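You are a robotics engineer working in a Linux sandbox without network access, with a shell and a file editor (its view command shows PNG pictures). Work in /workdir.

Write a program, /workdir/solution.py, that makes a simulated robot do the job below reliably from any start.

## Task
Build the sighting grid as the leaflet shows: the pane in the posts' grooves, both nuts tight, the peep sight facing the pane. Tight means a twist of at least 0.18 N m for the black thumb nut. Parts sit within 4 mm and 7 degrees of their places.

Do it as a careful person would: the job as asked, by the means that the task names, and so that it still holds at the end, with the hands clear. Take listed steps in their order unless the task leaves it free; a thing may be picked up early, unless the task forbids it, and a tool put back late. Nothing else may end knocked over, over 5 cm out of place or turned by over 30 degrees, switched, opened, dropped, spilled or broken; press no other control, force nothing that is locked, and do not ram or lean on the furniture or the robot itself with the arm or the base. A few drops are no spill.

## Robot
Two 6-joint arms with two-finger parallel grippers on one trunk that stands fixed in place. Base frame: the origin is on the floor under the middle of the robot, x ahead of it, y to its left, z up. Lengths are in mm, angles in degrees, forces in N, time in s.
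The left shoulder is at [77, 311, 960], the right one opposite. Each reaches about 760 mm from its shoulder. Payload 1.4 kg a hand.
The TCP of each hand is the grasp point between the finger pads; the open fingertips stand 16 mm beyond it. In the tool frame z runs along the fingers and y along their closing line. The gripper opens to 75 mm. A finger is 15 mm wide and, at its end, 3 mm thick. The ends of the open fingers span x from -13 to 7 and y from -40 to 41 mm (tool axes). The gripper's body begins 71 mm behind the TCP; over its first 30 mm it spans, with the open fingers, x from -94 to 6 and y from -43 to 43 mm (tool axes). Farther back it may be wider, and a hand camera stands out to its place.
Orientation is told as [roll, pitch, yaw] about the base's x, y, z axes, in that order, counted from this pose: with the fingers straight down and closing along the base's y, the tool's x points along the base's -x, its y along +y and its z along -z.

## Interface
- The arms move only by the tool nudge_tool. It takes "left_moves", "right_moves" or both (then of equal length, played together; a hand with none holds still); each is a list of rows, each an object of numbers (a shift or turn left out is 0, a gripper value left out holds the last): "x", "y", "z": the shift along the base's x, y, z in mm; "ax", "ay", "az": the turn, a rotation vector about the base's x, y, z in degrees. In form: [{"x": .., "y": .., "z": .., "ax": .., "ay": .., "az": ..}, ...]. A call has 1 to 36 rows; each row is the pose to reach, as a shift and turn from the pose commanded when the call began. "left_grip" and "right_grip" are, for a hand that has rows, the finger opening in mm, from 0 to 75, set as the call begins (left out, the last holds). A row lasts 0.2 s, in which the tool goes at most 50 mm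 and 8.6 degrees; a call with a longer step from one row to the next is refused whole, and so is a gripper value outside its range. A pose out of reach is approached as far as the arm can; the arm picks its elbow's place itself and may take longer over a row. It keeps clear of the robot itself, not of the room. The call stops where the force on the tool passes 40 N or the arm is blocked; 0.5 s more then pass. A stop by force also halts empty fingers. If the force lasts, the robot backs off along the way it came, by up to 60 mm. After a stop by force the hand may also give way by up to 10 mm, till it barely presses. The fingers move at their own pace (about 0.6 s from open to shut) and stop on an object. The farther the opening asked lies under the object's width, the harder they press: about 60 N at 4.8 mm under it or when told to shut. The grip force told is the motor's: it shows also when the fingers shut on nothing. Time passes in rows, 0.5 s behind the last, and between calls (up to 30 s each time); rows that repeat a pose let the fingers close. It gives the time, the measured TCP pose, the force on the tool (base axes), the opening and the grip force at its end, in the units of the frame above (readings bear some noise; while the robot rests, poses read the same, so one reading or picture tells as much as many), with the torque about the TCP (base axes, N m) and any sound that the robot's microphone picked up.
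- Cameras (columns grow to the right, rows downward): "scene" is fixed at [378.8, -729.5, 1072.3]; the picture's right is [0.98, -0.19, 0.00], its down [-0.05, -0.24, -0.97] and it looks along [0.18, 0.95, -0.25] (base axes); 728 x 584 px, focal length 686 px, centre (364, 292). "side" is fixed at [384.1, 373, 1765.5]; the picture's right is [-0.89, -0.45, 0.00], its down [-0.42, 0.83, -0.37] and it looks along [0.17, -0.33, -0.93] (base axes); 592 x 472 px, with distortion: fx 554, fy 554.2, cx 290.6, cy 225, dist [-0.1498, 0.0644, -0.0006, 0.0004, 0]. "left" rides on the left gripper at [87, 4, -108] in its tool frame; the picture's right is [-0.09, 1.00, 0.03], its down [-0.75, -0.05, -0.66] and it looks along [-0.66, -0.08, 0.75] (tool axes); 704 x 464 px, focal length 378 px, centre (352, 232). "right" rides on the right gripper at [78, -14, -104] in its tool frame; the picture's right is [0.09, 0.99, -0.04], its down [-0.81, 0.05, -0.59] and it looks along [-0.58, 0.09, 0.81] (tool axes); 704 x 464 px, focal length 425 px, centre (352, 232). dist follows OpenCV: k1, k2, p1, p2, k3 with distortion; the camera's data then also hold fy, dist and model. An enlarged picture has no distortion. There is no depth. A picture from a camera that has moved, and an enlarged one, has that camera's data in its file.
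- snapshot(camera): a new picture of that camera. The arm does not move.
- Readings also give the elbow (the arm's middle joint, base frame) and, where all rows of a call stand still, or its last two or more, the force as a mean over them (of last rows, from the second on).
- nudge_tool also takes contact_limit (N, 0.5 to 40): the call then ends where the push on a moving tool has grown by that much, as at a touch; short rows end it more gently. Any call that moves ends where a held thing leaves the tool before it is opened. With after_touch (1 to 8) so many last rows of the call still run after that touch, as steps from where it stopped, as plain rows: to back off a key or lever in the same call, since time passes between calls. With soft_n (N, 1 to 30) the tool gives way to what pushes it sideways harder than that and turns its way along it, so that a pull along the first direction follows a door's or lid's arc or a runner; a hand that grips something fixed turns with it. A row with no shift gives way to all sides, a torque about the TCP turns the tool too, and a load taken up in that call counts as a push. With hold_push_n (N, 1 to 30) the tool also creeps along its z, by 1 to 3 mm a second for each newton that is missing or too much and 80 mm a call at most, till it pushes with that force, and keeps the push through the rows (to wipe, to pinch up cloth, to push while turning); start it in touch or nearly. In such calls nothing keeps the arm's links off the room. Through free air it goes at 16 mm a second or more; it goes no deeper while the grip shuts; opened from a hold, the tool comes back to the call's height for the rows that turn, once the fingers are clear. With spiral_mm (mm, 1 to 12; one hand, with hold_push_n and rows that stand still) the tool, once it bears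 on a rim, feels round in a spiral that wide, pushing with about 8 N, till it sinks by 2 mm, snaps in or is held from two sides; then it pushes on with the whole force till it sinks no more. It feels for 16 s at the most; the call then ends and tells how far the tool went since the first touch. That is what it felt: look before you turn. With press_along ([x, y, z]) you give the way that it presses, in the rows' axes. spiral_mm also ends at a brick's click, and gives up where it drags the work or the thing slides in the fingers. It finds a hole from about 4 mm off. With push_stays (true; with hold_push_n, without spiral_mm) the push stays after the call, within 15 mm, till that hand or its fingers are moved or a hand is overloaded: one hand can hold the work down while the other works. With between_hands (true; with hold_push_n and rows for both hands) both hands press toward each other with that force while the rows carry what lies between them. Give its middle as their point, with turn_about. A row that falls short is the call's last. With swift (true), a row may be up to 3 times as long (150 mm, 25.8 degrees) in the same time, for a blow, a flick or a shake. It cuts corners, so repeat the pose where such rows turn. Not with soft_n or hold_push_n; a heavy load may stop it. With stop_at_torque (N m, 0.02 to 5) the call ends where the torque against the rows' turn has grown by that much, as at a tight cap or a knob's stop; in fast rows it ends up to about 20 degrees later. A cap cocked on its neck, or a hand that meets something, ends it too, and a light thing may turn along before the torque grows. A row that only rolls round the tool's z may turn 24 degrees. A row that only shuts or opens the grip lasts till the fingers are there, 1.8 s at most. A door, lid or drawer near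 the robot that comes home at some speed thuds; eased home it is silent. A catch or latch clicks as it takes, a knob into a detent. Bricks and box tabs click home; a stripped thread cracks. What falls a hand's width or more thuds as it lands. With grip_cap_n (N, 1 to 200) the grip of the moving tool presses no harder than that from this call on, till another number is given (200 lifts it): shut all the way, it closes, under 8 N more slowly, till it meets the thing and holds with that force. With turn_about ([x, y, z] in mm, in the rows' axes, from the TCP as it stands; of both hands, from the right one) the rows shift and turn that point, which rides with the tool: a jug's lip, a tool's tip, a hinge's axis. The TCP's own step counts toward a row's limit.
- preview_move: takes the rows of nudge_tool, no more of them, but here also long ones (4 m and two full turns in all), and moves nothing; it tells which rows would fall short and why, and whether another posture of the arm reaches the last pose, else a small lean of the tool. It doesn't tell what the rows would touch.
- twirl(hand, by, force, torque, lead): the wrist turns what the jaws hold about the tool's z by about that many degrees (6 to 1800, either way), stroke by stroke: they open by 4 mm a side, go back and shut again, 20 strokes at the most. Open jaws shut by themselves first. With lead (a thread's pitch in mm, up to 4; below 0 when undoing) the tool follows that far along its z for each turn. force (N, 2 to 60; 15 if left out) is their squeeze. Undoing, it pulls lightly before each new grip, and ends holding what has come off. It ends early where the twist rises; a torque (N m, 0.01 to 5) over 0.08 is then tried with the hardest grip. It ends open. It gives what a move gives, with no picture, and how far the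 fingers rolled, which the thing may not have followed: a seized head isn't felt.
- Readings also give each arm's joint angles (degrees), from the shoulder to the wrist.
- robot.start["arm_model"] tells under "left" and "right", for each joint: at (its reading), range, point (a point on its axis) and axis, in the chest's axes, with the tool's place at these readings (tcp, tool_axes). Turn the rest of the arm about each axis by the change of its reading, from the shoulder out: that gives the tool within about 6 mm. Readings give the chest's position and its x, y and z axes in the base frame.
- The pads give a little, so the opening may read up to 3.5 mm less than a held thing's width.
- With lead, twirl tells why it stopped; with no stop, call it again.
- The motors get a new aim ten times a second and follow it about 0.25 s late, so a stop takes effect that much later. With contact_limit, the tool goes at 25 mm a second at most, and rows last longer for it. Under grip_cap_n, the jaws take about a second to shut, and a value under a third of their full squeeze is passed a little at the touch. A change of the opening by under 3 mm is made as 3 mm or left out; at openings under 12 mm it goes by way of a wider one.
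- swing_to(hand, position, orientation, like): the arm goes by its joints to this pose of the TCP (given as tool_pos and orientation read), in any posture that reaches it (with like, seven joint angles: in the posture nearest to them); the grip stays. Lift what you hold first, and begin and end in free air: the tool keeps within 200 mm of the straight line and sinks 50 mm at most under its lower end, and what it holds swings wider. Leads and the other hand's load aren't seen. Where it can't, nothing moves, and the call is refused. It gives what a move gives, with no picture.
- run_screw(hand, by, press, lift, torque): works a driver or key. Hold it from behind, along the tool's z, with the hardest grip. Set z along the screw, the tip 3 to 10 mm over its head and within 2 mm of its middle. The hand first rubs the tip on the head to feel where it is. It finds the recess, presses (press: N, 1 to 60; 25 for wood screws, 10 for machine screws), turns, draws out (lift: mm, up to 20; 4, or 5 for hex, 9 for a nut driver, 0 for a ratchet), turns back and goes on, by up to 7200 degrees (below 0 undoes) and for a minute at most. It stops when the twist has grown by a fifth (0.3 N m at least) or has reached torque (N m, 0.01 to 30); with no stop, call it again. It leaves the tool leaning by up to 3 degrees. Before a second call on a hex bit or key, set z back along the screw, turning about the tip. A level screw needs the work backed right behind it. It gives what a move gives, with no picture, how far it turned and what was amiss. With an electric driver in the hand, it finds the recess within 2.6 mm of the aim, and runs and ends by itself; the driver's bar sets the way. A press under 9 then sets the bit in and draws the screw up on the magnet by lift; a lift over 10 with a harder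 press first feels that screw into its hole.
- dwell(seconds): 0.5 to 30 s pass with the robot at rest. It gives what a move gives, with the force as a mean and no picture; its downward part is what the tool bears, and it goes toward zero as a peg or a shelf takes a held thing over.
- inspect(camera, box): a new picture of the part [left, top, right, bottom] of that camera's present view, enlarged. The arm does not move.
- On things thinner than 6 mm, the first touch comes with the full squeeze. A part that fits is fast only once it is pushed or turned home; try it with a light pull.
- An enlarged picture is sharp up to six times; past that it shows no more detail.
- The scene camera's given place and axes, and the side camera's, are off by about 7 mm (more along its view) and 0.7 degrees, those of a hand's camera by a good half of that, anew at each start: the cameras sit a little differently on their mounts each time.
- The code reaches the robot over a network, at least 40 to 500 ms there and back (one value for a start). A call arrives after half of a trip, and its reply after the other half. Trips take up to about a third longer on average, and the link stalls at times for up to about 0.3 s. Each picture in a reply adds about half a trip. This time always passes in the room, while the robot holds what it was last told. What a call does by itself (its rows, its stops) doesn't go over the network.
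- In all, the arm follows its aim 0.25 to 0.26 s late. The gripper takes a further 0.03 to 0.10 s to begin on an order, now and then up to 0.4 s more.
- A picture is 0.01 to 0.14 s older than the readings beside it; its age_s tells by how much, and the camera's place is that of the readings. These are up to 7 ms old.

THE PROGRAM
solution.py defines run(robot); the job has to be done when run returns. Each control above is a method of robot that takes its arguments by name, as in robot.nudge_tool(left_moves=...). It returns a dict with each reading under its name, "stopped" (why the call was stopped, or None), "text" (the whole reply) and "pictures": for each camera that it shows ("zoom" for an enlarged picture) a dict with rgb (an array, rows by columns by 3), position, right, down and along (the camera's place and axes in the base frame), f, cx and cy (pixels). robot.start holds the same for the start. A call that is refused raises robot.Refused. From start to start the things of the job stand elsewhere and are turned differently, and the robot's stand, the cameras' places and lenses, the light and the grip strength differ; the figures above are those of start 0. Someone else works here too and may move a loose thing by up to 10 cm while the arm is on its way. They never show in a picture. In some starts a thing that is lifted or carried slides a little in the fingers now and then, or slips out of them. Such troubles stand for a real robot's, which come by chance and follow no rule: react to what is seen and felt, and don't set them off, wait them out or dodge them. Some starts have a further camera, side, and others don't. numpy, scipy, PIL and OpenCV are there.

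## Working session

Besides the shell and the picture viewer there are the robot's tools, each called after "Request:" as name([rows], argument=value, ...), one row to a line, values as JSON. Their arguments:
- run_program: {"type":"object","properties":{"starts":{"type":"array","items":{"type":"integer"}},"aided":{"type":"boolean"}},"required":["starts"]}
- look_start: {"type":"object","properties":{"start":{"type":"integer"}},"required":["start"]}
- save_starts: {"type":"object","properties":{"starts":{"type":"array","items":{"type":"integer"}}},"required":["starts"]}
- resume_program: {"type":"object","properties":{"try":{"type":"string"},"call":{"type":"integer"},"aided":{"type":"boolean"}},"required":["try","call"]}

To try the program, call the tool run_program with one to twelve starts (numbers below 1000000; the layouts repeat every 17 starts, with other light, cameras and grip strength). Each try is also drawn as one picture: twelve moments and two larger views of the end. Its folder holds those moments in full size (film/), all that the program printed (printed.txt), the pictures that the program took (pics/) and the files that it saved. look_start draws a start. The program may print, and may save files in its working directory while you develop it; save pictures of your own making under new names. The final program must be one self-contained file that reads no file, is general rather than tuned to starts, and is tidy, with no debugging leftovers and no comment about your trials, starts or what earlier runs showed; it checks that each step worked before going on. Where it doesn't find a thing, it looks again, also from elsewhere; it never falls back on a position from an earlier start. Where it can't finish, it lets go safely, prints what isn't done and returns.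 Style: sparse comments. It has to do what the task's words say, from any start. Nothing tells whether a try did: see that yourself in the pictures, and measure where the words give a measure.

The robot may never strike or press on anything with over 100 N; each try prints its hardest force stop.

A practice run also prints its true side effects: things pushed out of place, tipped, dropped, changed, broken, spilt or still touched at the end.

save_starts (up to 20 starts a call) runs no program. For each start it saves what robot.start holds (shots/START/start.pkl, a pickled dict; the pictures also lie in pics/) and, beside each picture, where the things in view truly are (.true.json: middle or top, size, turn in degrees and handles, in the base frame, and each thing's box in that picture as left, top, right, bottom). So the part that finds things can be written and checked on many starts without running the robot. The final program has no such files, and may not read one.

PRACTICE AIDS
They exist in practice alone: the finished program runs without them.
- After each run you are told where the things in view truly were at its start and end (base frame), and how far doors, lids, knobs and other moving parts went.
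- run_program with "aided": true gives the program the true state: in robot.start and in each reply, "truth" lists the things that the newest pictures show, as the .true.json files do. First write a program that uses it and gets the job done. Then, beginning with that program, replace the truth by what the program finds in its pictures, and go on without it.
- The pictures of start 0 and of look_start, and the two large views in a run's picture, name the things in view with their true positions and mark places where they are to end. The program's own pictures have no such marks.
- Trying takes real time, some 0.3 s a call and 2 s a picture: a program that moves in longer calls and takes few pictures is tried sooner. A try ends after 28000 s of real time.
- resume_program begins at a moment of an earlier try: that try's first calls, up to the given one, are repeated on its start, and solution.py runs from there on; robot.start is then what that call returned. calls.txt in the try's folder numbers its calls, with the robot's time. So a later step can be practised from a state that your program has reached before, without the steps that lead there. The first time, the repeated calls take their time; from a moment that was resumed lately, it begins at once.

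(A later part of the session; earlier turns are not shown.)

```bash
cd /workdir && cat src/30* src/40*
```

```text
class Picture:
    """A picture without distortion, with the camera's pose as the robot tells it."""

    BINS = 8

    def __init__(self, camera, data):
        self.camera = camera
        self.f, self.centre = data["f"], np.array([data["cx"], data["cy"]]) - 0.5
        self.rgb = np.ascontiguousarray(data["rgb"])
        self.bend = data.get("dist", (0, 0))[:2]
        if "dist" in data:
            given, wanted = (np.array([[self.f, 0, self.centre[0]], [0, fy, self.centre[1]], [0, 0, 1]])
                             for fy in (data["fy"], self.f))
            self.rgb = cv2.undistort(self.rgb, given, np.asarray(data["dist"], float), None, wanted)
        self.size = np.array(self.rgb.shape[1::-1])
        u, _, v = np.linalg.svd(np.c_[data["right"], data["down"], data["along"]])
        self.told = pose(data["position"], u @ v)

    def project(self, points):
        """Pixels of points that are given in the camera's frame."""
        return self.centre + self.f * points[..., :2] / np.maximum(points[..., 2:], 1.0)

    def through_lens(self, point):
        """The pixel of a point in the picture as the camera takes it."""
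        r2 = (point[:2] @ point[:2]) / point[2] ** 2
        return self.centre + (self.project(point) - self.centre) * (1 + self.bend[0] * r2 + self.bend[1] * r2 ** 2)

    def holds(self, pixels, margin=0):
        return ((pixels >= margin) & (pixels <= self.size - 1 - margin)).all(-1)

    def smooth(self):
        return cv2.GaussianBlur(np.float32(255 * (np.arange(256) / 255) ** 0.75)[self.rgb], (0, 0), 0.8)

    def edge_distance(self):
        """For each direction of an edge's normal, the distance to the nearest such edge."""
        soft = cv2.GaussianBlur(self.smooth, (0, 0), 0.7)
        dx, dy = (cv2.Sobel(soft, cv2.CV_32F, i, 1 - i) for i in (1, 0))
        xx, yy, xy = (np.einsum("ijk,ijk->ij", a, b) for a, b in ((dx, dx), (dy, dy), (dx, dy)))
        angle, strength = np.arctan2(2 * xy, xx - yy) / 2, np.sqrt(xx + yy)
        edges = cv2.Canny(np.int16(strength * np.cos(angle)), np.int16(strength * np.sin(angle)), 45, 70, L2gradient=True) > 0
        sector = np.where(edges, np.floor(angle / np.pi * self.BINS) % self.BINS, -1).astype(np.int8)
        return np.stack([cv2.distanceTransform(np.uint8((sector != k) & (sector != (k - 1) % self.BINS)), cv2.DIST_L2, 3)
                         for k in range(self.BINS)])

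    def edge_score(self, pixels, normals, reach):
        """Near 1 for pixels that lie on an edge of their direction, 0 beyond reach of one."""
        sector = np.round(np.arctan2(normals[..., 1], normals[..., 0]) / np.pi * self.BINS).astype(int) % self.BINS
        u, v = np.moveaxis(np.clip(pixels + 0.5, 0, self.size - 1).astype(int), -1, 0)
        return np.where(self.holds(pixels), np.maximum(1 - self.edge_distance[sector, v, u] / reach, 0), 0.2)


def behind_balls(eye, points, balls):
    rays, centres = points - eye, balls[:, :3] - eye
    along = unit(rays) @ centres.T
    reach = np.clip(along, 0, norm(rays)[:, None])
    return ((centres ** 2).sum(1) - 2 * reach * along + reach ** 2 < balls[:, 3] ** 2).any(1)


class Outline:
    """The edges of one part where a picture should show them."""

    def __init__(self, picture, eye, shape, T, solids, balls, gap=5.0):
        self.picture = picture
        e = shape.edges
        M = inv(eye) @ T
        points = apply(M, e[:, :3])
        to_eye = unit(inv(M)[:3, 3] - e[:, :3])
        face1, face2 = (to_eye * e[:, 6:9]).sum(1), (to_eye * e[:, 9:12]).sum(1)
        contour = face1 * face2 <= 0
        pixels = picture.project(points)
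        length = norm(picture.project(points + 0.1 * e[:, 3:6] @ M[:3, :3].T) - pixels) * 10 * e[:, 16]
        keep = contour | ((np.minimum(face1, face2) > 0.12) & (e[:, 15] == 0))
        keep &= (points[:, 2] > 20) & picture.holds(pixels, 4)
        gap = np.clip(length[keep].sum() / 60, 2.0, max(gap, length[keep].sum() / 400))
        keep &= np.arange(len(e)) * 0.618034 % 1 < length / gap
        index = np.flatnonzero(keep)
        index = index[~behind_balls(eye[:3, 3], apply(T, e[index, :3]), balls)]
        for other, B, margin in solids:
            if len(index):
                local_eye, local = at(inv(B), eye[:3, 3]), apply(inv(B) @ T, e[index, :3])
                if norm(np.cross(unit(local - local_eye), other.middle - local_eye)).min() < other.radius + 5:
                    index = index[~np.any([s.blocks(local_eye, local, margin) for s in other.solids], 0)]
        self.points, self.tangents = e[index, :3], e[index, 3:6]
        self.dark = e[index, 12:15]
        self.place(eye, T)

    def __len__(self):
        return len(self.points)

    def place(self, eye, T):
        """Sets the pixels, their normals, and how they move with a step of the part."""
        lever = self.points @ T[:3, :3].T
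        points = (lever + T[:3, 3] - eye[:3, 3]) @ eye[:3, :3]
        self.pixels = self.picture.project(points)
        depth = np.maximum(points[:, 2:], 1.0)
        slide = (eye[:3, :2].T - (points[:, :2] / depth)[:, :, None] * eye[:3, 2]) * (self.picture.f / depth)[:, :, None]
        self.scale = self.picture.f / depth[:, 0]
        self.flow = np.concatenate([slide, np.cross(lever[:, None], slide)], 2)
        along = unit(np.einsum("nij,nj->ni", slide, self.tangents @ T[:3, :3].T))
        self.normals = np.c_[-along[:, 1], along[:, 0]]
        self.rows = np.einsum("ni,nij->nj", self.normals, self.flow)
        self.polarity = np.sign((self.rows[:, :3] * (self.dark @ T[:3, :3].T)).sum(1))

    def search(self, reach):
        """Finds the steps in colour along each normal."""
        self.offsets = np.arange(-reach - 2, reach + 3, dtype=float)
        across = self.pixels[:, None] + self.offsets[:, None] * self.normals[:, None]
        along = np.c_[self.normals[:, 1], -self.normals[:, 0]][:, None]
        profile = np.mean([cv2.remap(self.picture.smooth, np.float32(across + k * along), None, cv2.INTER_LINEAR,
                                     borderMode=cv2.BORDER_REPLICATE) for k in (-1.5, 0, 1.5)], 0)
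        slope = (profile[:, 2:] - profile[:, :-2]) / 2
        size = norm(slope)
        before, here, after = size[:, :-2], size[:, 1:-1], size[:, 2:]
        peak = (here >= before) & (here > after) & (slope[:, 1:-1].sum(2) * self.polarity[:, None] <= 0)
        self.strength = peak * np.clip((here - 2) / 7, 0, 1) * np.sqrt(here / (here.max(1, keepdims=True) + 1e-6))
        self.offsets = self.offsets[2:-2] + peak * (before - after) / np.minimum(2 * (before + after - 2 * here), -1e-6)
        self.origin = self.pixels

    def match(self, width):
        """For each point, the way to the likeliest step and how well that fits."""
        way = self.offsets - ((self.pixels - self.origin) * self.normals).sum(1)[:, None]
        weight = self.strength / (1 + (way / width) ** 2) ** 2
        best = np.arange(len(way)), weight.argmax(1)
        return way[best], weight[best]

    def evidence(self, width):
        """The normal equations for a step of the part, and the share found of its worst direction of edges."""
        way, weight = self.match(width * max(1.0, 0.3 * self.scale.mean()))
        found, sought = (self.normals.T @ (self.normals * w[:, None]) + 2 * w.mean() * np.eye(2)
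                         for w in (weight, np.ones(len(self))))
        self.quality = np.linalg.eigvals(np.linalg.solve(sought, found)).real.min()
        weight = weight * min(0.5, 30 / len(self)) / (0.4 ** 2 + (0.15 * self.scale) ** 2)
        return self.rows.T @ (self.rows * weight[:, None]), self.rows.T @ (weight * way), self.quality


def best_shift(outlines, flows, rng):
    """The mix of the modes in flows (each one standard deviation) that lays the outlines best on edges."""
    across = np.vstack([np.einsum("ni,nij->nj", o.normals, flow) for o, flow in zip(outlines, flows)])
    power, modes = np.linalg.eigh(across.T @ across / len(across))
    size, modes = np.sqrt(np.maximum(power[:-9:-1], 1e-9)), modes[:, :-9:-1]
    if size[0] < 0.8:
        return np.zeros(len(modes))
    telling = ((across @ modes) ** 2 / (size ** 2 + 0.5)).sum(1) + 0.2
    picks = np.split(rng.random(len(across)) < 170 * telling / telling.sum(), np.cumsum([len(o) for o in outlines])[:-1])
    flows = [np.float32(flow[pick] @ modes).reshape(-1, len(size)).T for flow, pick in zip(flows, picks)]
    reach = np.clip(size[0] / 1.8, 3, 14)
    tries = rng.normal(size=(int(np.clip(40 * np.prod(1 + 2 * size / reach), 300, 6000)), len(size))) * 1.3
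    tries[0] = 0
    while True:
        score = np.hstack([o.picture.edge_score(np.float32(o.pixels[pick]) + (np.float32(tries) @ flow).reshape(len(tries), -1, 2),
                                                o.normals[pick], reach)
                           for o, flow, pick in zip(outlines, flows, picks)]).mean(1)
        best = tries[np.argsort(0.004 * (tries ** 2).sum(1) - score)[:16]]
        if reach <= 2.0:
            return modes @ best[0]
        tries = np.vstack([best, np.repeat(best, 30, 0) + rng.normal(size=(480, len(size))) * np.minimum(0.25 * reach / size, 0.6)])
        reach *= 0.8
class Belief:
    """A Kalman filter for corrections to everything that is only roughly known."""

    def __init__(self):
        self.P, self.members = np.zeros((0, 0)), []

    def enrol(self, member, deviation):
        self.members.append(member)
        self.P = block_diag(self.P, np.diag(np.square(deviation)))
        return slice(len(self.P) - len(deviation), len(self.P))

    def correct(self, step):
        for member in self.members:
            member.correct(step[member.span])

    def state(self):
        return [member.local.copy() for member in self.members], self.P.copy()

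    def restore(self, state):
        for member, local in zip(self.members, state[0]):
            member.local = local.copy()
        self.P = state[1].copy()

    def replace(self, span, slopes):
        """The members of span become this linear function of the state."""
        self.P[span] = slopes @ self.P
        self.P[:, span] = self.P @ slopes.T

    def given(self, information):
        P = np.linalg.solve(np.eye(len(self.P)) + self.P @ information, self.P)
        return (P + P.T) / 2

    def measure(self, slopes, miss, deviation):
        """Learns that the linear function slopes of the state is miss."""
        J = slopes / deviation[:, None]
        self.P = self.given(J.T @ J)
        self.correct(self.P @ J.T @ (miss / deviation))

    def root(self):
        values, vectors = np.linalg.eigh(self.P)
        return vectors * np.sqrt(np.maximum(values, 0))


class Frame:
    """An uncertain pose within a parent frame. Its corrections go along its own axes."""

    def __init__(self, belief, parent, local, deviation):
        self.belief, self.parent, self.local = belief, parent, local
        self.span = belief.enrol(self, deviation)

    @property
    def T(self):
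        return self.parent.T @ self.local if self.parent else self.local

    @property
    def place(self):
        return self.T[:3, 3]

    def correct(self, step):
        self.local = self.local @ pose(step[:3], exp_rot(step[3:]))

    def slopes(self, point):
        """How the state moves the frame, as a step about a point."""
        T = self.T
        J = self.parent.slopes(point) if self.parent else np.zeros((6, len(self.belief.P)))
        J[:, self.span] += lever(point - T[:3, 3]) @ axes_of(T)
        return J

    def slopes_from(self, other):
        return self.slopes(self.place) - other.slopes(self.place)

    def doubt(self, other, point):
        """Standard deviations of the pose as seen from another frame, about a point."""
        J = self.slopes(point) - other.slopes(point)
        return np.sqrt(np.abs(((J @ self.belief.P) * J).sum(1)))

    def confine(self, other, T, deviation, about=None):
        """Learns that it lies near a pose that goes with another frame, along the axes of about."""
        about = T if about is None else about
        M = axes_of(about).T @ lever(about[:3, 3] - self.place)
        self.belief.measure(M @ self.slopes_from(other), M @ step_between(self.T, T), deviation)

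    def attach(self, parent):
        T = self.T
        self.belief.replace(self.span, axes_of(T).T @ self.slopes_from(parent))
        self.parent, self.local = parent, inv(parent.T) @ T

    def loosen(self, deviation, about=None):
        """Allows for an unseen move, along the axes of the pose about and about its origin."""
        T = self.T
        about = T if about is None else about
        M = axes_of(T).T @ lever(T[:3, 3] - about[:3, 3]) @ axes_of(about) * deviation
        self.belief.P[self.span, self.span] += M @ M.T

    def assume(self, parent, T, deviation, about=None):
        """Forgets what was known and starts from a guess."""
        self.belief.replace(self.span, np.zeros((6, len(self.belief.P))))
        self.parent, self.local = parent, inv(parent.T) @ T
        self.loosen(deviation, about)


class Thing(Frame):
    def __init__(self, name, shape, parent, local=np.eye(4), deviation=np.zeros(6)):
        super().__init__(parent.belief, parent, local, deviation)
        self.name, self.shape = name, shape

    @property
    def middle(self):
        return at(self.T, self.shape.middle)


class Joints:
    """The true angles of an arm's joints: the readings plus offset, gain, sag, play and a rest that wanders."""

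    MASSES = [(1, 1.5, (0, 0, 132)), (2, 1.0, (0, 0, 125)), (3, 0.47, (-50, 0, 60)), (4, 0.37, (0, 0, 0)),
              (5, 0.7, (0, 0, 80))]
    USUAL = np.array([0, 30, 85, 40, 0, 0]) * DEG
    PLAY_LAG = np.array([0.15, 1.0, 0.7, 0.7, 0.5, 0.6]) * DEG
    WANDER = np.array([0.06, 0.08, 0.08, 0.15, 0.15, 0.15]) * DEG

    def __init__(self, belief, chain):
        self.belief, self.chain = belief, chain
        self.shoulder = Frame(belief, None, pose(chain.root), spread((8, 8, 3), 0.4))
        self.local = DEG * np.array([[0] * 6, [0] * 6, [0, 0.1, 0.05, 0.4, 0.1, 0],
                                     [-0.19, -0.07, -0.03, -0.04, -0.11, -0.09], [0] * 6])
        deviation = DEG * np.array([[1, 1, 1, 2.2, 1.3, 1.3], [0.4] * 6, [0, 0.06, 0.08, 0.25, 0.25, 0],
                                    [0.03] * 6, self.WANDER / DEG])
        self.span = belief.enrol(self, deviation.ravel())
        self.sense(self.USUAL, np.zeros(6))
        self.seen_at = self.read

    def weight(self, q):
        """Roughly the torque of gravity on each joint, in N m."""
        F = self.chain.frames(q)
        axes, torque = F[range(6), :3, [2, 1, 1, 1, 0, 2]], np.zeros(6)
        for link, mass, centre in self.MASSES:
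            arm = at(F[link], centre) - F[:link + 1, :3, 3]
            torque[:link + 1] += 0.00981 * mass * (arm[:, 0] * axes[:link + 1, 1] - arm[:, 1] * axes[:link + 1, 0])
        return torque

    def causes(self, q, lag):
        return np.array([np.ones(6), q - self.USUAL, self.weight(q), np.tanh(lag / self.PLAY_LAG), np.ones(6)])

    def sense(self, read, lag):
        self.read, self.present = read, self.causes(read, lag)

    def to_reading(self, q):
        return q - (self.local * self.causes(q - self.local[0], np.zeros(6))).sum(0)

    @property
    def q(self):
        return self.read + (self.local * self.present).sum(0)

    @property
    def mount(self):
        return self.shoulder.T @ pose(-self.chain.root)

    @property
    def T(self):
        return self.mount @ self.chain.forward(self.q)

    def jacobian(self, point):
        return lever(point - self.T[:3, 3]) @ axes_of(self.mount) @ self.chain.jacobian(self.q)

    def slopes(self, point):
        J = self.shoulder.slopes(point)
        J[:, self.span] += np.tile(self.jacobian(point), len(self.local)) * self.present.ravel()
        return J

    def correct(self, step):
        self.local = self.local + step.reshape(self.local.shape)

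    def wander(self):
        """Lets the unexplained rest fade by how far the arm has gone since it was last seen."""
        way, self.seen_at = norm(self.read - self.seen_at), self.read
        if way > 0:
            keep, rest = 0.92 * np.exp(-way / 0.6), slice(self.span.stop - 6, self.span.stop)
            self.local[-1] *= keep
            self.belief.replace(rest, keep * np.eye(len(self.belief.P))[rest])
            self.belief.P[rest, rest] += np.diag((1 - keep ** 2) * self.WANDER ** 2)
```

```bash
cd /workdir && cat src/50* src/60*
```

```text
class Setback(Exception):
    """A step that did not work."""


class Stopped(Setback):
    """A move that the robot ended early."""


def balls(a, b, count, radius):
    return np.c_[np.linspace(a, b, count), np.full(count, radius)]


class Arm:
    """Moves one soft arm along paths of true joint angles, against the friction of its joints."""

    STIFFNESS = np.array([80.0, 80.0, 80.0, 10.0, 10.0, 10.0])
    PULSE_GAIN = np.array([1.1, 1.2, 0.9, 0.6, 0.7, 0.75])
    PRELOAD = np.array([0.36, 0, 0, 0, 0, 0]) * DEG
    SUBSETS = np.array(list(itertools.product((0.0, 1.0), repeat=6))[1:])
    LINKS = {1: balls((0, 0, 0), (0, 0, 264), 7, 52),
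             2: balls((-25, 0, 40), (0, 0, 252), 7, 52),
             3: np.vstack([balls((-30, 0, 15), (-68, 0, 74), 3, 44), [0, 0, 74, 40]])}

    def __init__(self, robot, side, belief):
        self.robot, self.side = robot, side
        self.chain = Chain(robot.start, side)
        self.joints = Joints(belief, self.chain)
        self.tool = Thing("palm", PALM, self.joints, deviation=spread(1.5, 0.5))
        told = self.told_pose(robot.start)
        self.view = Picture(side, robot.start["pictures"][side])
        self.camera = Frame(belief, self.tool, inv(told) @ self.view.told, spread((2.3, 2.3, 4.8), 0.27))
        self.fingers = {s: Thing("finger", shape, self.tool) for s, shape in FINGERS.items()}
        self.command = self.chain.inverse(told)[0]
        self.bias, self.drag = np.zeros(6), np.zeros(6)
        self.load, self.grip, self.adrift = None, 75.0, False
        self.read(robot.start)

    def told_pose(self, reply):
        turn = Rotation.from_euler("xyz", reply[self.side + "_orientation"], degrees=True)
        return pose(reply[self.side + "_tool_pos"], turn.as_matrix() @ FINGERS_DOWN)

    def read(self, reply):
        q = self.chain.from_readings(reply[self.side + "_joint angles"])
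        noise = spread(0.105, 0.058)
        J = self.chain.jacobian(q) / noise[:, None]
        error = step_between(self.chain.forward(q), self.told_pose(reply)) / noise
        q = q + np.linalg.solve(J.T @ J + np.eye(6) / noise[3] ** 2, J.T @ error)
        self.joints.sense(q, self.command - q)
        self.reply, self.opening = reply, reply[self.side + "_opening"]
        for side, finger in self.fingers.items():
            finger.local = pose((0, side * self.opening / 2, 0))

    @property
    def q(self):
        return self.joints.q

    @property
    def T(self):
        return self.tool.T

    def forward(self, q):
        return self.joints.mount @ self.chain.forward(q) @ self.tool.local

    def inverse(self, T):
        return self.chain.inverse(inv(self.joints.mount) @ T @ inv(self.tool.local))

    def hand(self, opening):
        """Balls (x, y, z, radius) that fill the hand, in the tool's frame."""
        camera, half = self.camera.local[:3, 3], opening / 2
        finger = np.vstack([balls((5.5, 1.5, 14.5), (-3.5, 1.5, 14.5), 3, 1.5),
                            balls((5, 2.3, 8), (4.5, 3, -8), 4, 2.3),
                            balls((-8, 2, 9), (-42, 2, -38), 8, 2.0),
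                            balls((1, 6, -20), (0, 17, -50), 4, 6.0),
                            balls((-50, 7, -50), (-88, 7, -60), 4, 7.0)]) + [0, half, 0, 0]
        width = max(28, half + 12)
        return np.vstack([finger, finger * [1, -1, 1, 1],
                          *(balls((x, -width, -75), (x, width, -75), 5, 19) for x in (-84, -57, -30, -4)),
                          balls((-44, 0, -100), (-44, 0, -170), 4, 35), [-82, 0, -102, 20],
                          balls((0, 0, -125), camera - (10, 0, 15), 6, 9), np.r_[camera - (-3, 0, 4), 17]])

    def body(self, q, opening):
        """Centres and radii of the balls of the links and then of the hand."""
        F = self.joints.mount @ self.chain.frames(q)
        parts = [(F[..., link, :, :], b) for link, b in self.LINKS.items()]
        parts.append((F[..., 6, :, :] @ self.tool.local, self.hand(opening)))
        return np.concatenate([apply(T, b[:, :3]) for T, b in parts], -2), np.concatenate([b[:, 3] for _, b in parts])

    def rows_needed(self, path, mm, degrees):
        F = self.chain.forward(path)
        turn = norm(log_rot(F[1:, :3, :3] @ np.swapaxes(F[:-1, :3, :3], 1, 2)))
        return np.maximum.reduce([norm(np.diff(F[:, :3, 3], axis=0)) / mm, turn / (degrees * DEG),
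                                  np.abs(np.diff(path, axis=0)).max(1) / (1.5 * degrees * DEG)])

    def play(self, commands, **options):
        """Sends commands for the motors, one to a row."""
        path = np.clip(np.vstack([self.command, commands]), self.chain.low + DEG, self.chain.high - DEG)
        path[0] = self.command
        counts = np.maximum(np.ceil(self.rows_needed(path, 47, 24 if "swift" in options else 8.4)), 1).astype(int)
        path = np.vstack([np.linspace(a, b, n + 1)[1:] for a, b, n in zip(path, path[1:], counts)])
        for first in range(0, len(path), 36):
            part, origin = path[first:first + 36], self.chain.forward(self.command)
            rows = [dict(zip(("x", "y", "z", "ax", "ay", "az"), (step_between(origin, T) / spread(1, 1)).tolist()))
                    for T in self.chain.forward(part)]
            reply = self.robot.nudge_tool(**{self.side + "_moves": rows}, **options)
            self.command = part[-1]
            self.read(reply)
            if reply["stopped"] or "out of reach" in reply["text"] or self.adrift:
                trace("ANCHOR", reply["stopped"], [line for line in reply["text"].split("\n") if "reach" in line])
                self.anchor()
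            if reply["stopped"]:
                raise Stopped(f"the {self.side} arm was {reply['stopped']}")

    def anchor(self):
        """Commands the present pose outright, so that the command is known again."""
        reply = self.reply
        self.command, self.adrift = self.chain.inverse(self.told_pose(reply))[0], False
        try:
            reply = self.robot.swing_to(hand=self.side, position=reply[self.side + "_tool_pos"],
                                        orientation=reply[self.side + "_orientation"],
                                        like=reply[self.side + "_joint angles"])
        except self.robot.Refused:
            self.adrift = True
        self.read(reply)

    def band(self, q):
        """The middle and half the width of the band of commands that leave the joints at rest at q."""
        weight = self.joints.weight(q)
        middle = self.joints.to_reading(q) - DEG * weight * [0, 0.032, 0.02, 0.11, 0, 0]
        return middle, DEG * ([0.56, 0.25, 0.55, 0.82, 0.72, 0.7] + np.abs(weight) * [0, 0.135, 0.075, 0, 0, 0]) + self.drag

    def glide(self, path, speed=28.0, turn=6.5, wait=0, settle=2, **options):
        """Follows a path at speed mm and turn degrees a row, leading each joint by what it would trail."""
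        path = np.vstack([self.q, path])
        path = np.vstack([np.linspace(a, b, 2 + int(norm(b - a) / 0.1))[:-1] for a, b in zip(path, path[1:])] + [path[-1]])
        way = np.r_[0, np.cumsum(self.rows_needed(path, speed, min(turn, speed / 2.5)) + 1e-9)]
        count = int(way[-1] + 2.5)
        pace = np.minimum(np.minimum(2 * np.arange(count) + 2, count - np.arange(count)), 4)
        marks = np.r_[0, np.cumsum(pace)] * way[-1] / pace.sum()
        path = np.stack([np.interp(marks, way, column) for column in path.T], 1)
        commands, lead = [self.command] * wait, np.zeros(6)
        for q, step in zip(path[1:], np.diff(path, axis=0)):
            middle, half = self.band(q)
            lead = np.clip(lead + step / (0.1 * DEG), -1, 1)
            commands.append(middle + lead * half + step * [0.1, 0.1, 0.1, 0.5, 0.5, 0.5])
        self.play(commands + [middle + lead * half] * settle + [middle + self.PRELOAD], **options)
        self.bias *= 0.3

    def line(self, A, B):
        """Joint angles along the straight way between two tool poses."""
        step = step_between(A, B)
        count = 2 + int(norm(step / spread(8, 4)))
        return self.inverse(np.array([moved(A, step * s) for s in np.linspace(0, 1, count)]))

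    def slide(self, T, speed=12.0, **options):
        path, room = self.line(self.T, T)
        if room[-1] < -8 * DEG:
            raise Setback(f"the {self.side} arm doesn't reach far enough")
        self.glide(path[1:], speed, **options)

    def pulse(self, step, free=True):
        """Knocks the joints on by a small step, and learns from how far they went if nothing touches."""
        before, way = self.q, np.sign(step)
        middle, half = self.band(before)
        peak = middle + self.bias + way * half + step / self.PULSE_GAIN
        rest = middle + self.PRELOAD + 0.6 * step
        self.play([np.where(way, self.command + (peak - self.command) / 0.6, rest), rest])
        gone = (self.q - before) * way
        miss = np.abs(way) * ((np.abs(step) - gone) / self.PULSE_GAIN + 0.08 * DEG * (gone < 0.05 * DEG))
        miss = np.clip(miss, -0.5 * DEG, (0.4 if free else 0.15) * DEG)
        self.bias = 0.88 * self.bias + 0.35 * way * miss
        self.drag = np.clip(self.drag + 0.1 * free * miss, -0.3 * DEG, 0.6 * DEG)

    def error(self, goal, tip):
        """The step that the tool lacks to a goal, about a point of the tool."""
        return step_between(self.T @ pose(tip), goal @ pose(tip))

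    def best_step(self, goal, tip, weights):
        """The step, of as few joints as will do, that is likely to leave the least error."""
        error = weights @ self.error(goal, tip)
        J = weights @ self.joints.jacobian(at(self.T, tip))
        effect = (J ** 2).sum(0)
        used = J * self.SUBSETS[:, None]
        steps = np.linalg.solve(np.swapaxes(used, 1, 2) @ used + np.diag(0.001 * effect), (error @ used)[..., None])[..., 0]
        scatter = (0.03 * steps) ** 2 + self.SUBSETS * (DEG * np.array([0.03, 0.04, 0.05, 0.02, 0.02, 0.02])) ** 2
        return steps[np.argmin(((steps @ J.T - error) ** 2).sum(1) + scatter @ effect)]

    def inch(self, goal, tip=(0, 0, 0), weights=np.diag(1 / spread(1.3, 1.8)), pulses=12, free=True):
        """Pulses until the weighted error at the tip is under 1."""
        for _ in range(pulses):
            if norm(weights @ self.error(goal, tip)) < 1:
                return True
            step = self.best_step(goal, tip, weights)
            if np.abs(step).max() > 0.8 * DEG:
                self.glide([self.q + step], 12)
            else:
                self.pulse(0.85 * step, free)
        return norm(weights @ self.error(goal, tip)) < 1

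    def gripping(self, opening, force=200):
        """The options that set the fingers as a move begins."""
        self.grip = float(opening)
        return {"grip_cap_n": force, self.side + "_grip": self.grip}

    def jaws(self, opening, force=200):
        self.play([self.command] * 2, **self.gripping(opening, force))

    def push(self, wrench, point):
        """Bears on what the tool touches with a force (N) and torque (N m) about a point."""
        J = self.joints.jacobian(point) / spread(1000, 1 / DEG)[:, None]
        middle, half = self.band(self.q)
        way = np.linalg.solve(J, wrench)
        lead = np.clip(8 * way / np.abs(way).max(), -0.9, 0.9)
        self.play([middle + lead * half + wrench @ J / self.STIFFNESS] * 2)

    def relax(self):
        self.play([self.band(self.q)[0] + self.PRELOAD])
class World:
    """What the robot knows of its cameras, its arms and the things on the table."""

    def __init__(self, robot):
        self.robot, self.rng, self.belief = robot, np.random.default_rng(0), Belief()
        self.table = Frame(self.belief, None, pose((0, 0, 740)), spread((0, 0, 15), 0))
        self.arms = [Arm(robot, side, self.belief) for side in ("left", "right")]
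        self.views = {name: Picture(name, robot.start["pictures"][name])
                      for name in ("scene", "side") if name in robot.start["pictures"]}
        self.fixed = list(self.views)
        self.cameras = {name: Frame(self.belief, None, view.told, spread((4.2, 4.2, 8.5), 0.48))
                        for name, view in self.views.items()}
        for arm in self.arms:
            self.views[arm.side], self.cameras[arm.side] = arm.view, arm.camera
        self.things = []
        self.clutter = None

    def other(self, arm):
        return self.arms[arm is self.arms[0]]

    def add(self, name, shape, T, deviation):
        self.things.append(Thing(name, shape, self.table, inv(self.table.T) @ T, deviation))
        return self.things[-1]

    def snapshot(self, camera):
        return Picture(camera, self.robot.snapshot(camera=camera)["pictures"][camera])

    def zoom(self, camera, point, width):
        """An enlarged picture of about width mm round a point, or None where that is out of view."""
        view, local = self.views[camera], at(inv(self.cameras[camera].T), point)
        if local[2] < 30 or not view.holds(view.project(local), -0.2 * width * view.f / local[2]):
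            return None
        size = view.size * max(width * view.f / local[2] / view.size[1], 1 / 6)
        if size[0] > 0.85 * view.size[0]:
            return self.snapshot(camera)
        corner = np.clip(view.through_lens(local) - size / 2, 0, view.size - size)
        box = [int(v) for v in (*corner, *(corner + size))]
        return Picture(camera, self.robot.inspect(camera=camera, box=box)["pictures"]["zoom"])

    def locate(self, camera):
        """Takes a wide picture and finds the camera's pose from the things in it."""
        picture = self.snapshot(camera)
        self.fit([picture], *(thing for thing in self.things if all(thing is not arm.load for arm in self.arms)))
        return picture

    def blockers(self, camera):
        """The solids and the balls that may hide something from a camera."""
        solids = [(thing.shape, thing.T, -0.15) for thing in self.things]
        round_ones = []
        for arm in self.arms:
            T = arm.T
            solids += [(PALM, T, 2.0)] + [(f.shape, T @ f.local, 0.8) for f in arm.fingers.values()]
            centres, radii = arm.body(arm.q, arm.opening)
            round_ones.append(np.c_[centres, radii][radii > (30 if arm.side == camera else 8)])
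        return solids, np.vstack(round_ones)

    def outlines(self, pictures, thing):
        found = []
        for picture in pictures:
            solids, round_ones = self.blockers(picture.camera) if thing in self.things else ([], np.zeros((0, 4)))
            found.append(Outline(picture, self.cameras[picture.camera].T, thing.shape, thing.T, solids, round_ones))
            found[-1].thing = thing
        return [outline for outline in found if len(outline) >= 10]

    def fit(self, pictures, *things, least=0.25):
        """Lays things on their edges in pictures and learns from that. Tells how well they fit, or 0."""
        for arm in self.arms:
            arm.joints.wander()
        outlines = [o for thing in things for o in self.outlines(pictures, thing)]
        if not outlines:
            return 0.0

        def slopes(o):
            return o.thing.slopes_from(self.cameras[o.picture.camera])

        before, root = self.belief.state(), self.belief.root()
        total = root @ best_shift(outlines, [o.flow @ (slopes(o) @ root) for o in outlines], self.rng)
        self.belief.correct(total)
        outlines = [(o, slopes(o)) for thing in things for o in self.outlines(pictures, thing)]
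        for o, _ in outlines:
            o.search(7)
        for width in (3.0, 2.0, 1.5, 1.2, 1.0, 1.0):
            information, pull, fits = np.zeros_like(root), np.zeros(len(root)), []
            for o, J in outlines:
                o.place(self.cameras[o.picture.camera].T, o.thing.T)
                H, g, quality = o.evidence(width)
                if quality > least or width > 1.2:
                    information, pull = information + J.T @ H @ J, pull + J.T @ g
                    fits.append(quality)
            P = self.belief.given(information)
            step = P @ (pull + information @ total) - total
            self.belief.correct(step)
            total += step
        if not fits:
            self.belief.restore(before)
            return 0.0
        self.belief.P = P
        return max(fits)
```

```bash
cd /workdir && cat src/70* src/75* src/80*
```

```text
class Space:
    """The room that one arm has among the things, the clutter and the rest of the robot."""

    TRUNK = [((-80, -440, 795), (165, 440, 880)), ((-60, -50, 880), (50, 50, 1700)),
             ((10, 250, 880), (120, 350, 1000)), ((10, -350, 880), (120, -250, 1000))]

    def __init__(self, world, arm, without=(), alone=False):
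        self.arm, self.floor, self.clutter = arm, world.table.place[2], world.clutter
        boxes = [(np.eye(4), *np.array(box, float)) for box in self.TRUNK]
        self.trunk = Boxes(boxes)
        boxes += [(thing.T, *box) for thing in world.things if thing is not arm.load and thing not in without
                  for box in thing.shape.boxes]
        self.boxes = Boxes(boxes)
        other = world.other(arm)
        self.others = None if alone else np.c_[other.body(other.q, other.opening)]
        self.load = None
        if arm.load and arm.load not in without:
            self.load = apply(arm.load.local, arm.load.shape.sketch)

    def gap(self, points):
        gap = np.minimum(self.boxes.distance(points), points[..., 2] - self.floor)
        if self.clutter:
            gap = np.minimum(gap, self.clutter.distance(points))
        if self.others is not None:
            near = cdist(points.reshape(-1, 3), self.others[:, :3]) - self.others[:, 3]
            gap = np.minimum(gap, near.min(1).reshape(gap.shape) - 12)
        return gap

    def clearance(self, q, opening):
        arm = self.arm
        centres, radii = arm.body(q, opening)
        gaps = [(self.gap(centres[:, 4:]) - radii[4:]).min(1), norm(centres[:, :9] - centres[:, -1:]).min(1) - 60]
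        # The robot keeps off its trunk by its own readings, which differ from the true angles.
        hand = arm.hand(opening)
        as_read = apply(arm.chain.forward(q + arm.joints.read - arm.q), hand[:, :3])
        gaps.append((self.trunk.distance(as_read) - hand[:, 3]).min(1) - 6)
        if self.load is not None:
            points = apply(arm.forward(q), self.load)
            gaps += [self.gap(points).min(1), norm(centres[:, :7, None] - points[:, None]).min((1, 2)) - 55]
        return np.min(gaps, 0)

    def route(self, goal, rng):
        """A path of joint angles from where the arm is, or None."""
        arm, ends = self.arm, np.array([self.arm.q, goal])
        at_ends = self.clearance(ends, arm.opening)
        scale = np.array([450, 450, 380, 270, 220, 110])

        def free(a, b, margin):
            q = np.linspace(a, b, 2 + int(norm((b - a) * scale) / 14))
            needed = np.minimum((at_ends - 1.5 + 0.12 * norm((q[:, None] - ends) * scale)).min(1), margin)
            return all((self.clearance(q[k::3], arm.opening) >= needed[k::3]).all() for k in range(min(3, len(q))))

        for margin in (24, 12):
            if free(*ends, margin):
                return ends[1:]
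            trees = [[[end]] for end in ends]
            for attempt in range(160):
                tree, other = trees[attempt % 2], trees[1 - attempt % 2]
                path = tree[rng.integers(len(tree))] if attempt > 20 else tree[0]
                blend = path[-1] + (other[0][0] - path[-1]) * rng.random() ** 2 * 0.6
                step = np.r_[0, 0, rng.uniform(20, 180), 0, 0, 0] + rng.normal(size=6) * spread(10 + attempt / 2, 6 + attempt / 8)
                q = np.clip(arm.inverse(moved(arm.forward(blend), step))[0], arm.chain.low + 0.06, arm.chain.high - 0.06)
                q[2] = max(q[2], arm.chain.bend + 20 * DEG)
                if not free(path[-1], q, margin):
                    continue
                tree.append(path + [q])
                for rest in sorted(other, key=lambda p: norm(np.diff(p + [q], axis=0) * scale).sum())[:5]:
                    if free(q, rest[-1], margin):
                        whole = tree[-1] + rest[::-1]
                        return np.array(whole[::-1] if attempt % 2 else whole)[1:]
        return None


class Boxes:
    def __init__(self, boxes):
        frames = inv(np.array([T @ pose((low + high) / 2) for T, low, high in boxes]))
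        self.turn, self.shift = np.float32(frames[:, :3, :3].transpose(2, 1, 0).reshape(3, -1)), np.float32(frames[:, :3, 3].T)
        self.half = np.float32([(high - low) / 2 for _, low, high in boxes]).T

    def distance(self, points):
        local = (np.float32(points).reshape(-1, 3) @ self.turn).reshape(-1, *self.half.shape) + self.shift
        beyond = np.maximum(np.abs(local) - self.half, 0)
        return np.sqrt((beyond * beyond).sum(1).min(1)).reshape(points.shape[:-1])


PINCH = np.array([-2.0, 0.0, 8.0])


def grasp(x, z, azimuth, tilt):
    """The tool's pose in a thing's frame when the fingertips reach down to z, closing level."""
    R = rot(2, azimuth) @ rot(1, -tilt) @ FINGERS_DOWN
    lowest = ((FINGER_SLOPE[:4] - PINCH) @ R[2]).min()
    return pose((x, 0, z - lowest), R) @ pose(-PINCH)


class Handling:
    """How a kind of part is held."""

    def __init__(self, width, opening, force, depth, azimuths, sites=(0,), steepest=75):
        self.width, self.opening, self.force, self.depth = width, opening, force, depth
        ways = np.array(list(itertools.product(sites, np.arange(azimuths) * 2 * np.pi / azimuths,
                                               np.arange(-45, steepest + 1, 5) * DEG)))
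        self.grasps = np.array([grasp(x, depth, azimuth, tilt) for x, azimuth, tilt in ways])
        self.costs = (ways[:, 0] / 60) ** 2 + 0.2 * (ways[:, 2] - 0.6) ** 2


HANDLING = {POST: Handling(24, 48, 40, 98, 4),
            PANE: Handling(3, 26, 30, 90, 2, (-45, -25, 0, 25, 45), 85),
            RAIL: Handling(24, 46, 40, 3, 2, (-45, -25, 0, 25, 45)),
            NUT: Handling(26, 46, 25, 3.5, 24, steepest=45),
            STEM: Handling(18, 42, 25, 22, 4),
            PEEP: Handling(18, 42, 25, 3.5, 2, steepest=45)}


def backed_off(T, distance):
    return shifted(T, unit(0.5 * UP - T[..., :3, 2]) * distance)


def strain(arm, T):
    """Joint angles for tool poses, and how awkward they are; infinite out of reach."""
    q, room = arm.inverse(T)
    elbow = np.maximum(q[..., 2] - arm.chain.bend, 0.01)
    cost = (35 * DEG / elbow) ** 2 + np.exp(-np.maximum(room, 0) / (5 * DEG)) * 3 + (q[..., 4] / (65 * DEG)) ** 4
    return q, np.where(room > 2.5 * DEG, cost, np.inf)


def rate(space, shape, T, grasps, lift):
    """The cost of each grasp for taking or leaving a part at T, lifting it straight by lift."""
    opening, tool = HANDLING[shape].opening, T @ grasps
    q, cost = strain(space.arm, np.stack([tool, shifted(tool, lift * UP), backed_off(tool, 25), backed_off(tool, 50)], -3))
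    cost = cost @ [0.45, 0.45, 0.05, 0.05]
    good = np.isfinite(cost)
    if good.any():
        gap = space.clearance(q[good].reshape(-1, 6), opening).reshape(-1, 4).min(1)
        hand = space.arm.hand(opening)
        own = Boxes([(np.eye(4), *box) for box in shape.boxes]).distance(apply(grasps, hand[:, :3])) - hand[:, 3]
        gap = np.minimum(gap, np.broadcast_to(own.min(-1), cost.shape)[good])
        cost[good] += np.where(gap > 1.5, 2 * np.exp(-gap / 3), np.inf)
    return cost
class Seat:
    """Where a part belongs. It goes in straight down by depth, with its ends at +-reach along its x."""

    def __init__(self, shape, hosts, where, depth, reach, play):
        self.shape, self.hosts, self.where = shape, hosts, where
        self.depth, self.reach, self.play = depth, reach, play
        self.part = None

    def above(self, height):
        """The part's pose when it is this high over the mouth."""
        return self.where() @ pose((0, 0, self.depth + height))


def socket(shape, base, x, y, yaw=0.0):
    return Seat(shape, [base], lambda: base.T @ upright(x, y, BASE_TOP - TENON, yaw), TENON, 8, 0.7)


def across(posts, mouth, depth):
    """The level pose midway between the posts at a height of theirs, lowered by depth."""
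    a, b = (at(post.T, mouth) for post in posts)
    return upright(*((a + b) / 2 - depth * UP), np.arctan2(b[1] - a[1], b[0] - a[0]))


def grooves(posts):
    depth = POST_TOP - TENON
    return Seat(PANE, posts, lambda: across(posts, (9, 0, POST_TOP), depth), depth, 65, 0.35)


def studs(posts):
    depth = STUD_TOP - POST_TOP
    return Seat(RAIL, posts, lambda: across(posts, (0, 0, STUD_TOP), depth), depth, POST_X, 0.55)


def stud(post):
    top = POST_TOP + RAIL_HEIGHT
    return Seat(NUT, [post], lambda: post.T @ pose((0, 0, top)), STUD_TOP - top, 0, 0.5)


def pin(stem, base):
    def where():
        quarters = np.round(yaw_of(inv(stem.T) @ base.T) / (np.pi / 2))
        return stem.T @ upright(0, 0, STEM_TOP, quarters * np.pi / 2)
    return Seat(PEEP, [stem], where, PIN_TOP - STEM_TOP, 4, 0.6)
def gazes(eyes, point, rng):
    """Poses of a hand camera, rolled at random, that show a point beyond the fingertips."""
    along = unit(point - eyes)
    right = unit(np.cross(along, UP))
    R = np.stack([right, np.cross(along, right), along], -1)
    return pose(eyes, R @ rot(2, rng.uniform(0, 2 * np.pi, len(eyes))) @ rot(0, -16 * DEG))


class Worker:
    """Looks at things, takes them and sets them down."""

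    def __init__(self, robot):
        self.world = World(robot)
        self.rng = self.world.rng

    def travel(self, arm, q, opening=None):
        if opening is not None and abs(opening - arm.grip) > 1:
            arm.jaws(opening)
        path = Space(self.world, arm).route(q, self.rng)
        if path is None:
            raise Setback(f"the {arm.side} arm finds no free way")
        arm.glide(path)

    def park(self, arm):
        q = np.array([-35 * arm.chain.sense[0], 6, 90, 84, 0, 0]) * DEG
        if norm(arm.q - q) > 5 * DEG:
            self.travel(arm, q)

    def watch(self, arm, point, busy):
        """Points the idle hand's camera at a point, clear of the other arm's postures in busy."""
        world, count = self.world, 3000
        centres, radii = world.other(arm).body(busy, 50)
        taken = np.c_[centres.reshape(-1, 3), np.tile(radii, len(busy))]
        hiding = np.c_[centres[-1], radii + 12]
        eyes = arm.chain.root + self.rng.uniform((60, -260, -60), (450, 260, 220), (count, 3))
        T = np.concatenate([[arm.camera.T], gazes(eyes, point, self.rng)])
        q, cost = strain(arm, T @ inv(arm.camera.local))
        local, along = at(inv(T), point), unit(point - T[:, :3, 3])
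        cost += norm(local) / 200 + 0.3 * norm(q - arm.q) + 1.5 * np.abs(along[:, 1]) + 6 * (along[:, 2] + 0.55) ** 2
        cost[0] -= 1
        good = np.flatnonzero(np.isfinite(cost) & arm.view.holds(arm.view.project(local), 60) & (local[:, 1] < 0))
        space = Space(world, arm)
        sights = np.linspace(point - 45 * along[good], T[good, :3, 3], 50)
        cost[good] += 3 * (space.boxes.distance(sights).min(0) < 15)
        best = np.inf, None
        for i in good[np.argsort(cost[good])]:
            if cost[i] > best[0]:
                break
            centres, radii = arm.body(q[i], 75)
            apart = (cdist(centres, taken[:, :3]) - radii[:, None] - taken[:, 3]).min()
            cost[i] += 4 * behind_balls(T[i, :3, 3], point[None], hiding)[0]
            cost[i] += 2 * behind_balls(world.cameras["scene"].place, point[None], np.c_[centres, radii + 45])[0]
            if cost[i] < best[0] and apart > 70 and space.clearance(q[i:i + 1], 75)[0] > 35:
                best = cost[i], i
        if best[1] is None:
            self.park(arm)
        elif best[1]:
            self.travel(arm, q[best[1]], 75)
        world.locate(arm.side)

    def pick(self, arm, thing, G, lift):
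        world, how = self.world, HANDLING[thing.shape]
        self.travel(arm, arm.inverse(backed_off(thing.T @ G, 50))[0], how.opening)
        picture = world.locate(arm.side)
        world.fit([picture], *arm.fingers.values())
        if world.fit([picture], thing) < 0.3:
            raise Setback(f"the {thing.name} is not where it was")
        arm.slide(backed_off(thing.T @ G, 22))
        arm.slide(backed_off(thing.T @ G, 1))
        world.fit([world.snapshot(arm.side)], thing)
        goal = thing.T @ G
        arm.inch(goal, PINCH, axes_of(goal).T / spread((2, 1, 2), 2)[:, None], 6)
        trace("at grasp", axes_of(goal).T @ arm.error(goal, PINCH) / U6)
        arm.jaws(0, how.force)
        trace("opening", arm.opening, arm.reply[arm.side + "_gripper_force"])
        if not -4 < arm.opening - how.width < 2.5:
            raise Setback(f"the fingers missed the {thing.name}")
        thing.attach(arm.tool)
        arm.load = thing
        arm.slide(shifted(arm.T, lift * UP), 8)
        thing.loosen(spread((1.5, 2, 1.5), (2, 2.5, 2)), arm.T @ pose(PINCH))
        thing.confine(arm.tool, arm.T @ inv(G), spread((9, 0.3, 9), (0.6, 9, 0.6)), arm.T @ pose(PINCH))
        world.fit([world.snapshot(arm.side)], thing)
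        trace("in hand", step_between(pose(PINCH), thing.local @ G @ pose(PINCH)) / U6, arm.opening)

    def goal(self, arm, seat, height):
        """The tool's pose that holds its load this high over a seat's mouth."""
        T, period = seat.above(height), seat.shape.period
        turn = yaw_of(inv(T) @ arm.load.T)
        return T @ upright(0, 0, 0, turn - wrap(turn, period) if period else turn) @ inv(arm.load.local)

    def heights(self, thing, seat):
        """How high the two ends of a part are over a seat's mouth."""
        return apply(inv(seat.above(0)) @ thing.T, np.outer((-1, 1), (seat.reach, 0, 0)))[:, 2]

    def look_at_seat(self, arm, thing, seat):
        mouth = seat.above(5)
        spots = [at(mouth, (x, 0, 0)) for x in ((-seat.reach, seat.reach) if seat.reach > 30 else (0,))]
        pictures = [self.world.snapshot(arm.side)]
        pictures += [self.world.zoom(camera, mouth[:3, 3], 70 + 1.6 * seat.reach) for camera in self.world.fixed]
        pictures += [self.world.zoom(self.world.other(arm).side, spot, 80) for spot in spots]
        return [self.world.fit([p for p in pictures if p], t) for t in (*seat.hosts, thing)]

    def aim(self, arm, seat):
        """Brings the load onto the arc along which the shoulder alone lowers it into the mouth."""
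        thing, tip = arm.load, arm.load.local[:3, 3]
        rows = [np.eye(6)[3:] / (2 * DEG)]
        for x in (-seat.reach, seat.reach):
            end = at(thing.T, (x, 0, 0))
            way, skew = arm.joints.jacobian(end)[:3, 1], np.eye(3)
            skew[:2, 2] = -way[:2] / way[2]
            rows.append(skew @ lever(end - thing.place)[:3] / np.sqrt(2) / np.array([[seat.play], [seat.play], [2.2]]))
        weights, goal = np.vstack(rows), self.goal(arm, seat, 0)
        swing = arm.joints.jacobian(goal[:3, 3])[:, 1]
        goal = moved(goal, swing * 3.0 / swing[2])
        aimed = norm(weights @ arm.error(goal, tip)) < 1.25
        trace(" aim", norm(weights @ arm.error(goal, tip)), arm.error(goal, tip) / U6, "doubt", thing.doubt(seat.hosts[0], thing.place) / U6)
        if not aimed:
            arm.inch(goal, tip, weights)
        return aimed

    def lower(self, arm, seat):
        """Lets the shoulder sink until the load is in the mouth or rests on its rim."""
        for _ in range(4):
            height = self.heights(arm.load, seat).max()
            trace(" lower", self.heights(arm.load, seat), arm.error(self.goal(arm, seat, 0), arm.load.local[:3, 3]) / U6)
            if height < -1.5:
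                return
            arm.pulse(np.eye(6)[1] * (height + 2.5) / -arm.joints.jacobian(arm.load.place)[2, 1], free=False)

    def insert(self, arm, seat):
        thing = arm.load
        for attempt in range(6):
            thing.loosen(spread(0.5, 0.7), arm.T @ pose(PINCH))
            self.look_at_seat(arm, thing, seat)
            if attempt == 0:
                arm.slide(self.goal(arm, seat, 5), 6)
            for _ in range(4):
                if self.aim(arm, seat):
                    break
                self.look_at_seat(arm, thing, seat)
            self.lower(arm, seat)
            arm.slide(self.goal(arm, seat, -8), 3)
            trace(" entered", self.heights(thing, seat))
            thing.loosen(spread(0.5, 1), arm.T @ pose(PINCH))
            for host in seat.hosts:
                self.unsettle(host)
            self.look_at_seat(arm, thing, seat)
            trace(" seen", self.heights(thing, seat), step_between(seat.above(0), thing.T) / U6)
            if self.heights(thing, seat).max() < -2.5:
                return
            arm.slide(self.goal(arm, seat, 5), 6)
            for host in seat.hosts:
                self.unsettle(host)
        raise Setback(f"the {thing.name} doesn't go in")

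    def unsettle(self, thing):
        """Allows for what a touch may have done to a thing."""
        if thing.parent is self.world.table:
            thing.loosen(spread((1, 1, 0), (0, 0, 0.5)))
        else:
            thing.loosen(spread((0.3, 0.3, 0.1), (0.8, 0.8, 1.5)))
            self.unsettle(thing.parent)

    def push_home(self, arm, seat):
        for _ in range(3):
            arm.slide(self.goal(arm, seat, -seat.depth - 2), 8)
            trace(" home", self.heights(arm.load, seat) + seat.depth, arm.error(self.goal(arm, seat, -seat.depth), arm.load.local[:3, 3]) / U6)
            if self.heights(arm.load, seat).max() < 1.5 - seat.depth:
                return

    def release(self, arm):
        thing, arm.load = arm.load, None
        thing.attach(self.world.table)
        arm.jaws(HANDLING[thing.shape].opening)
        arm.slide(backed_off(arm.T, 50))
```

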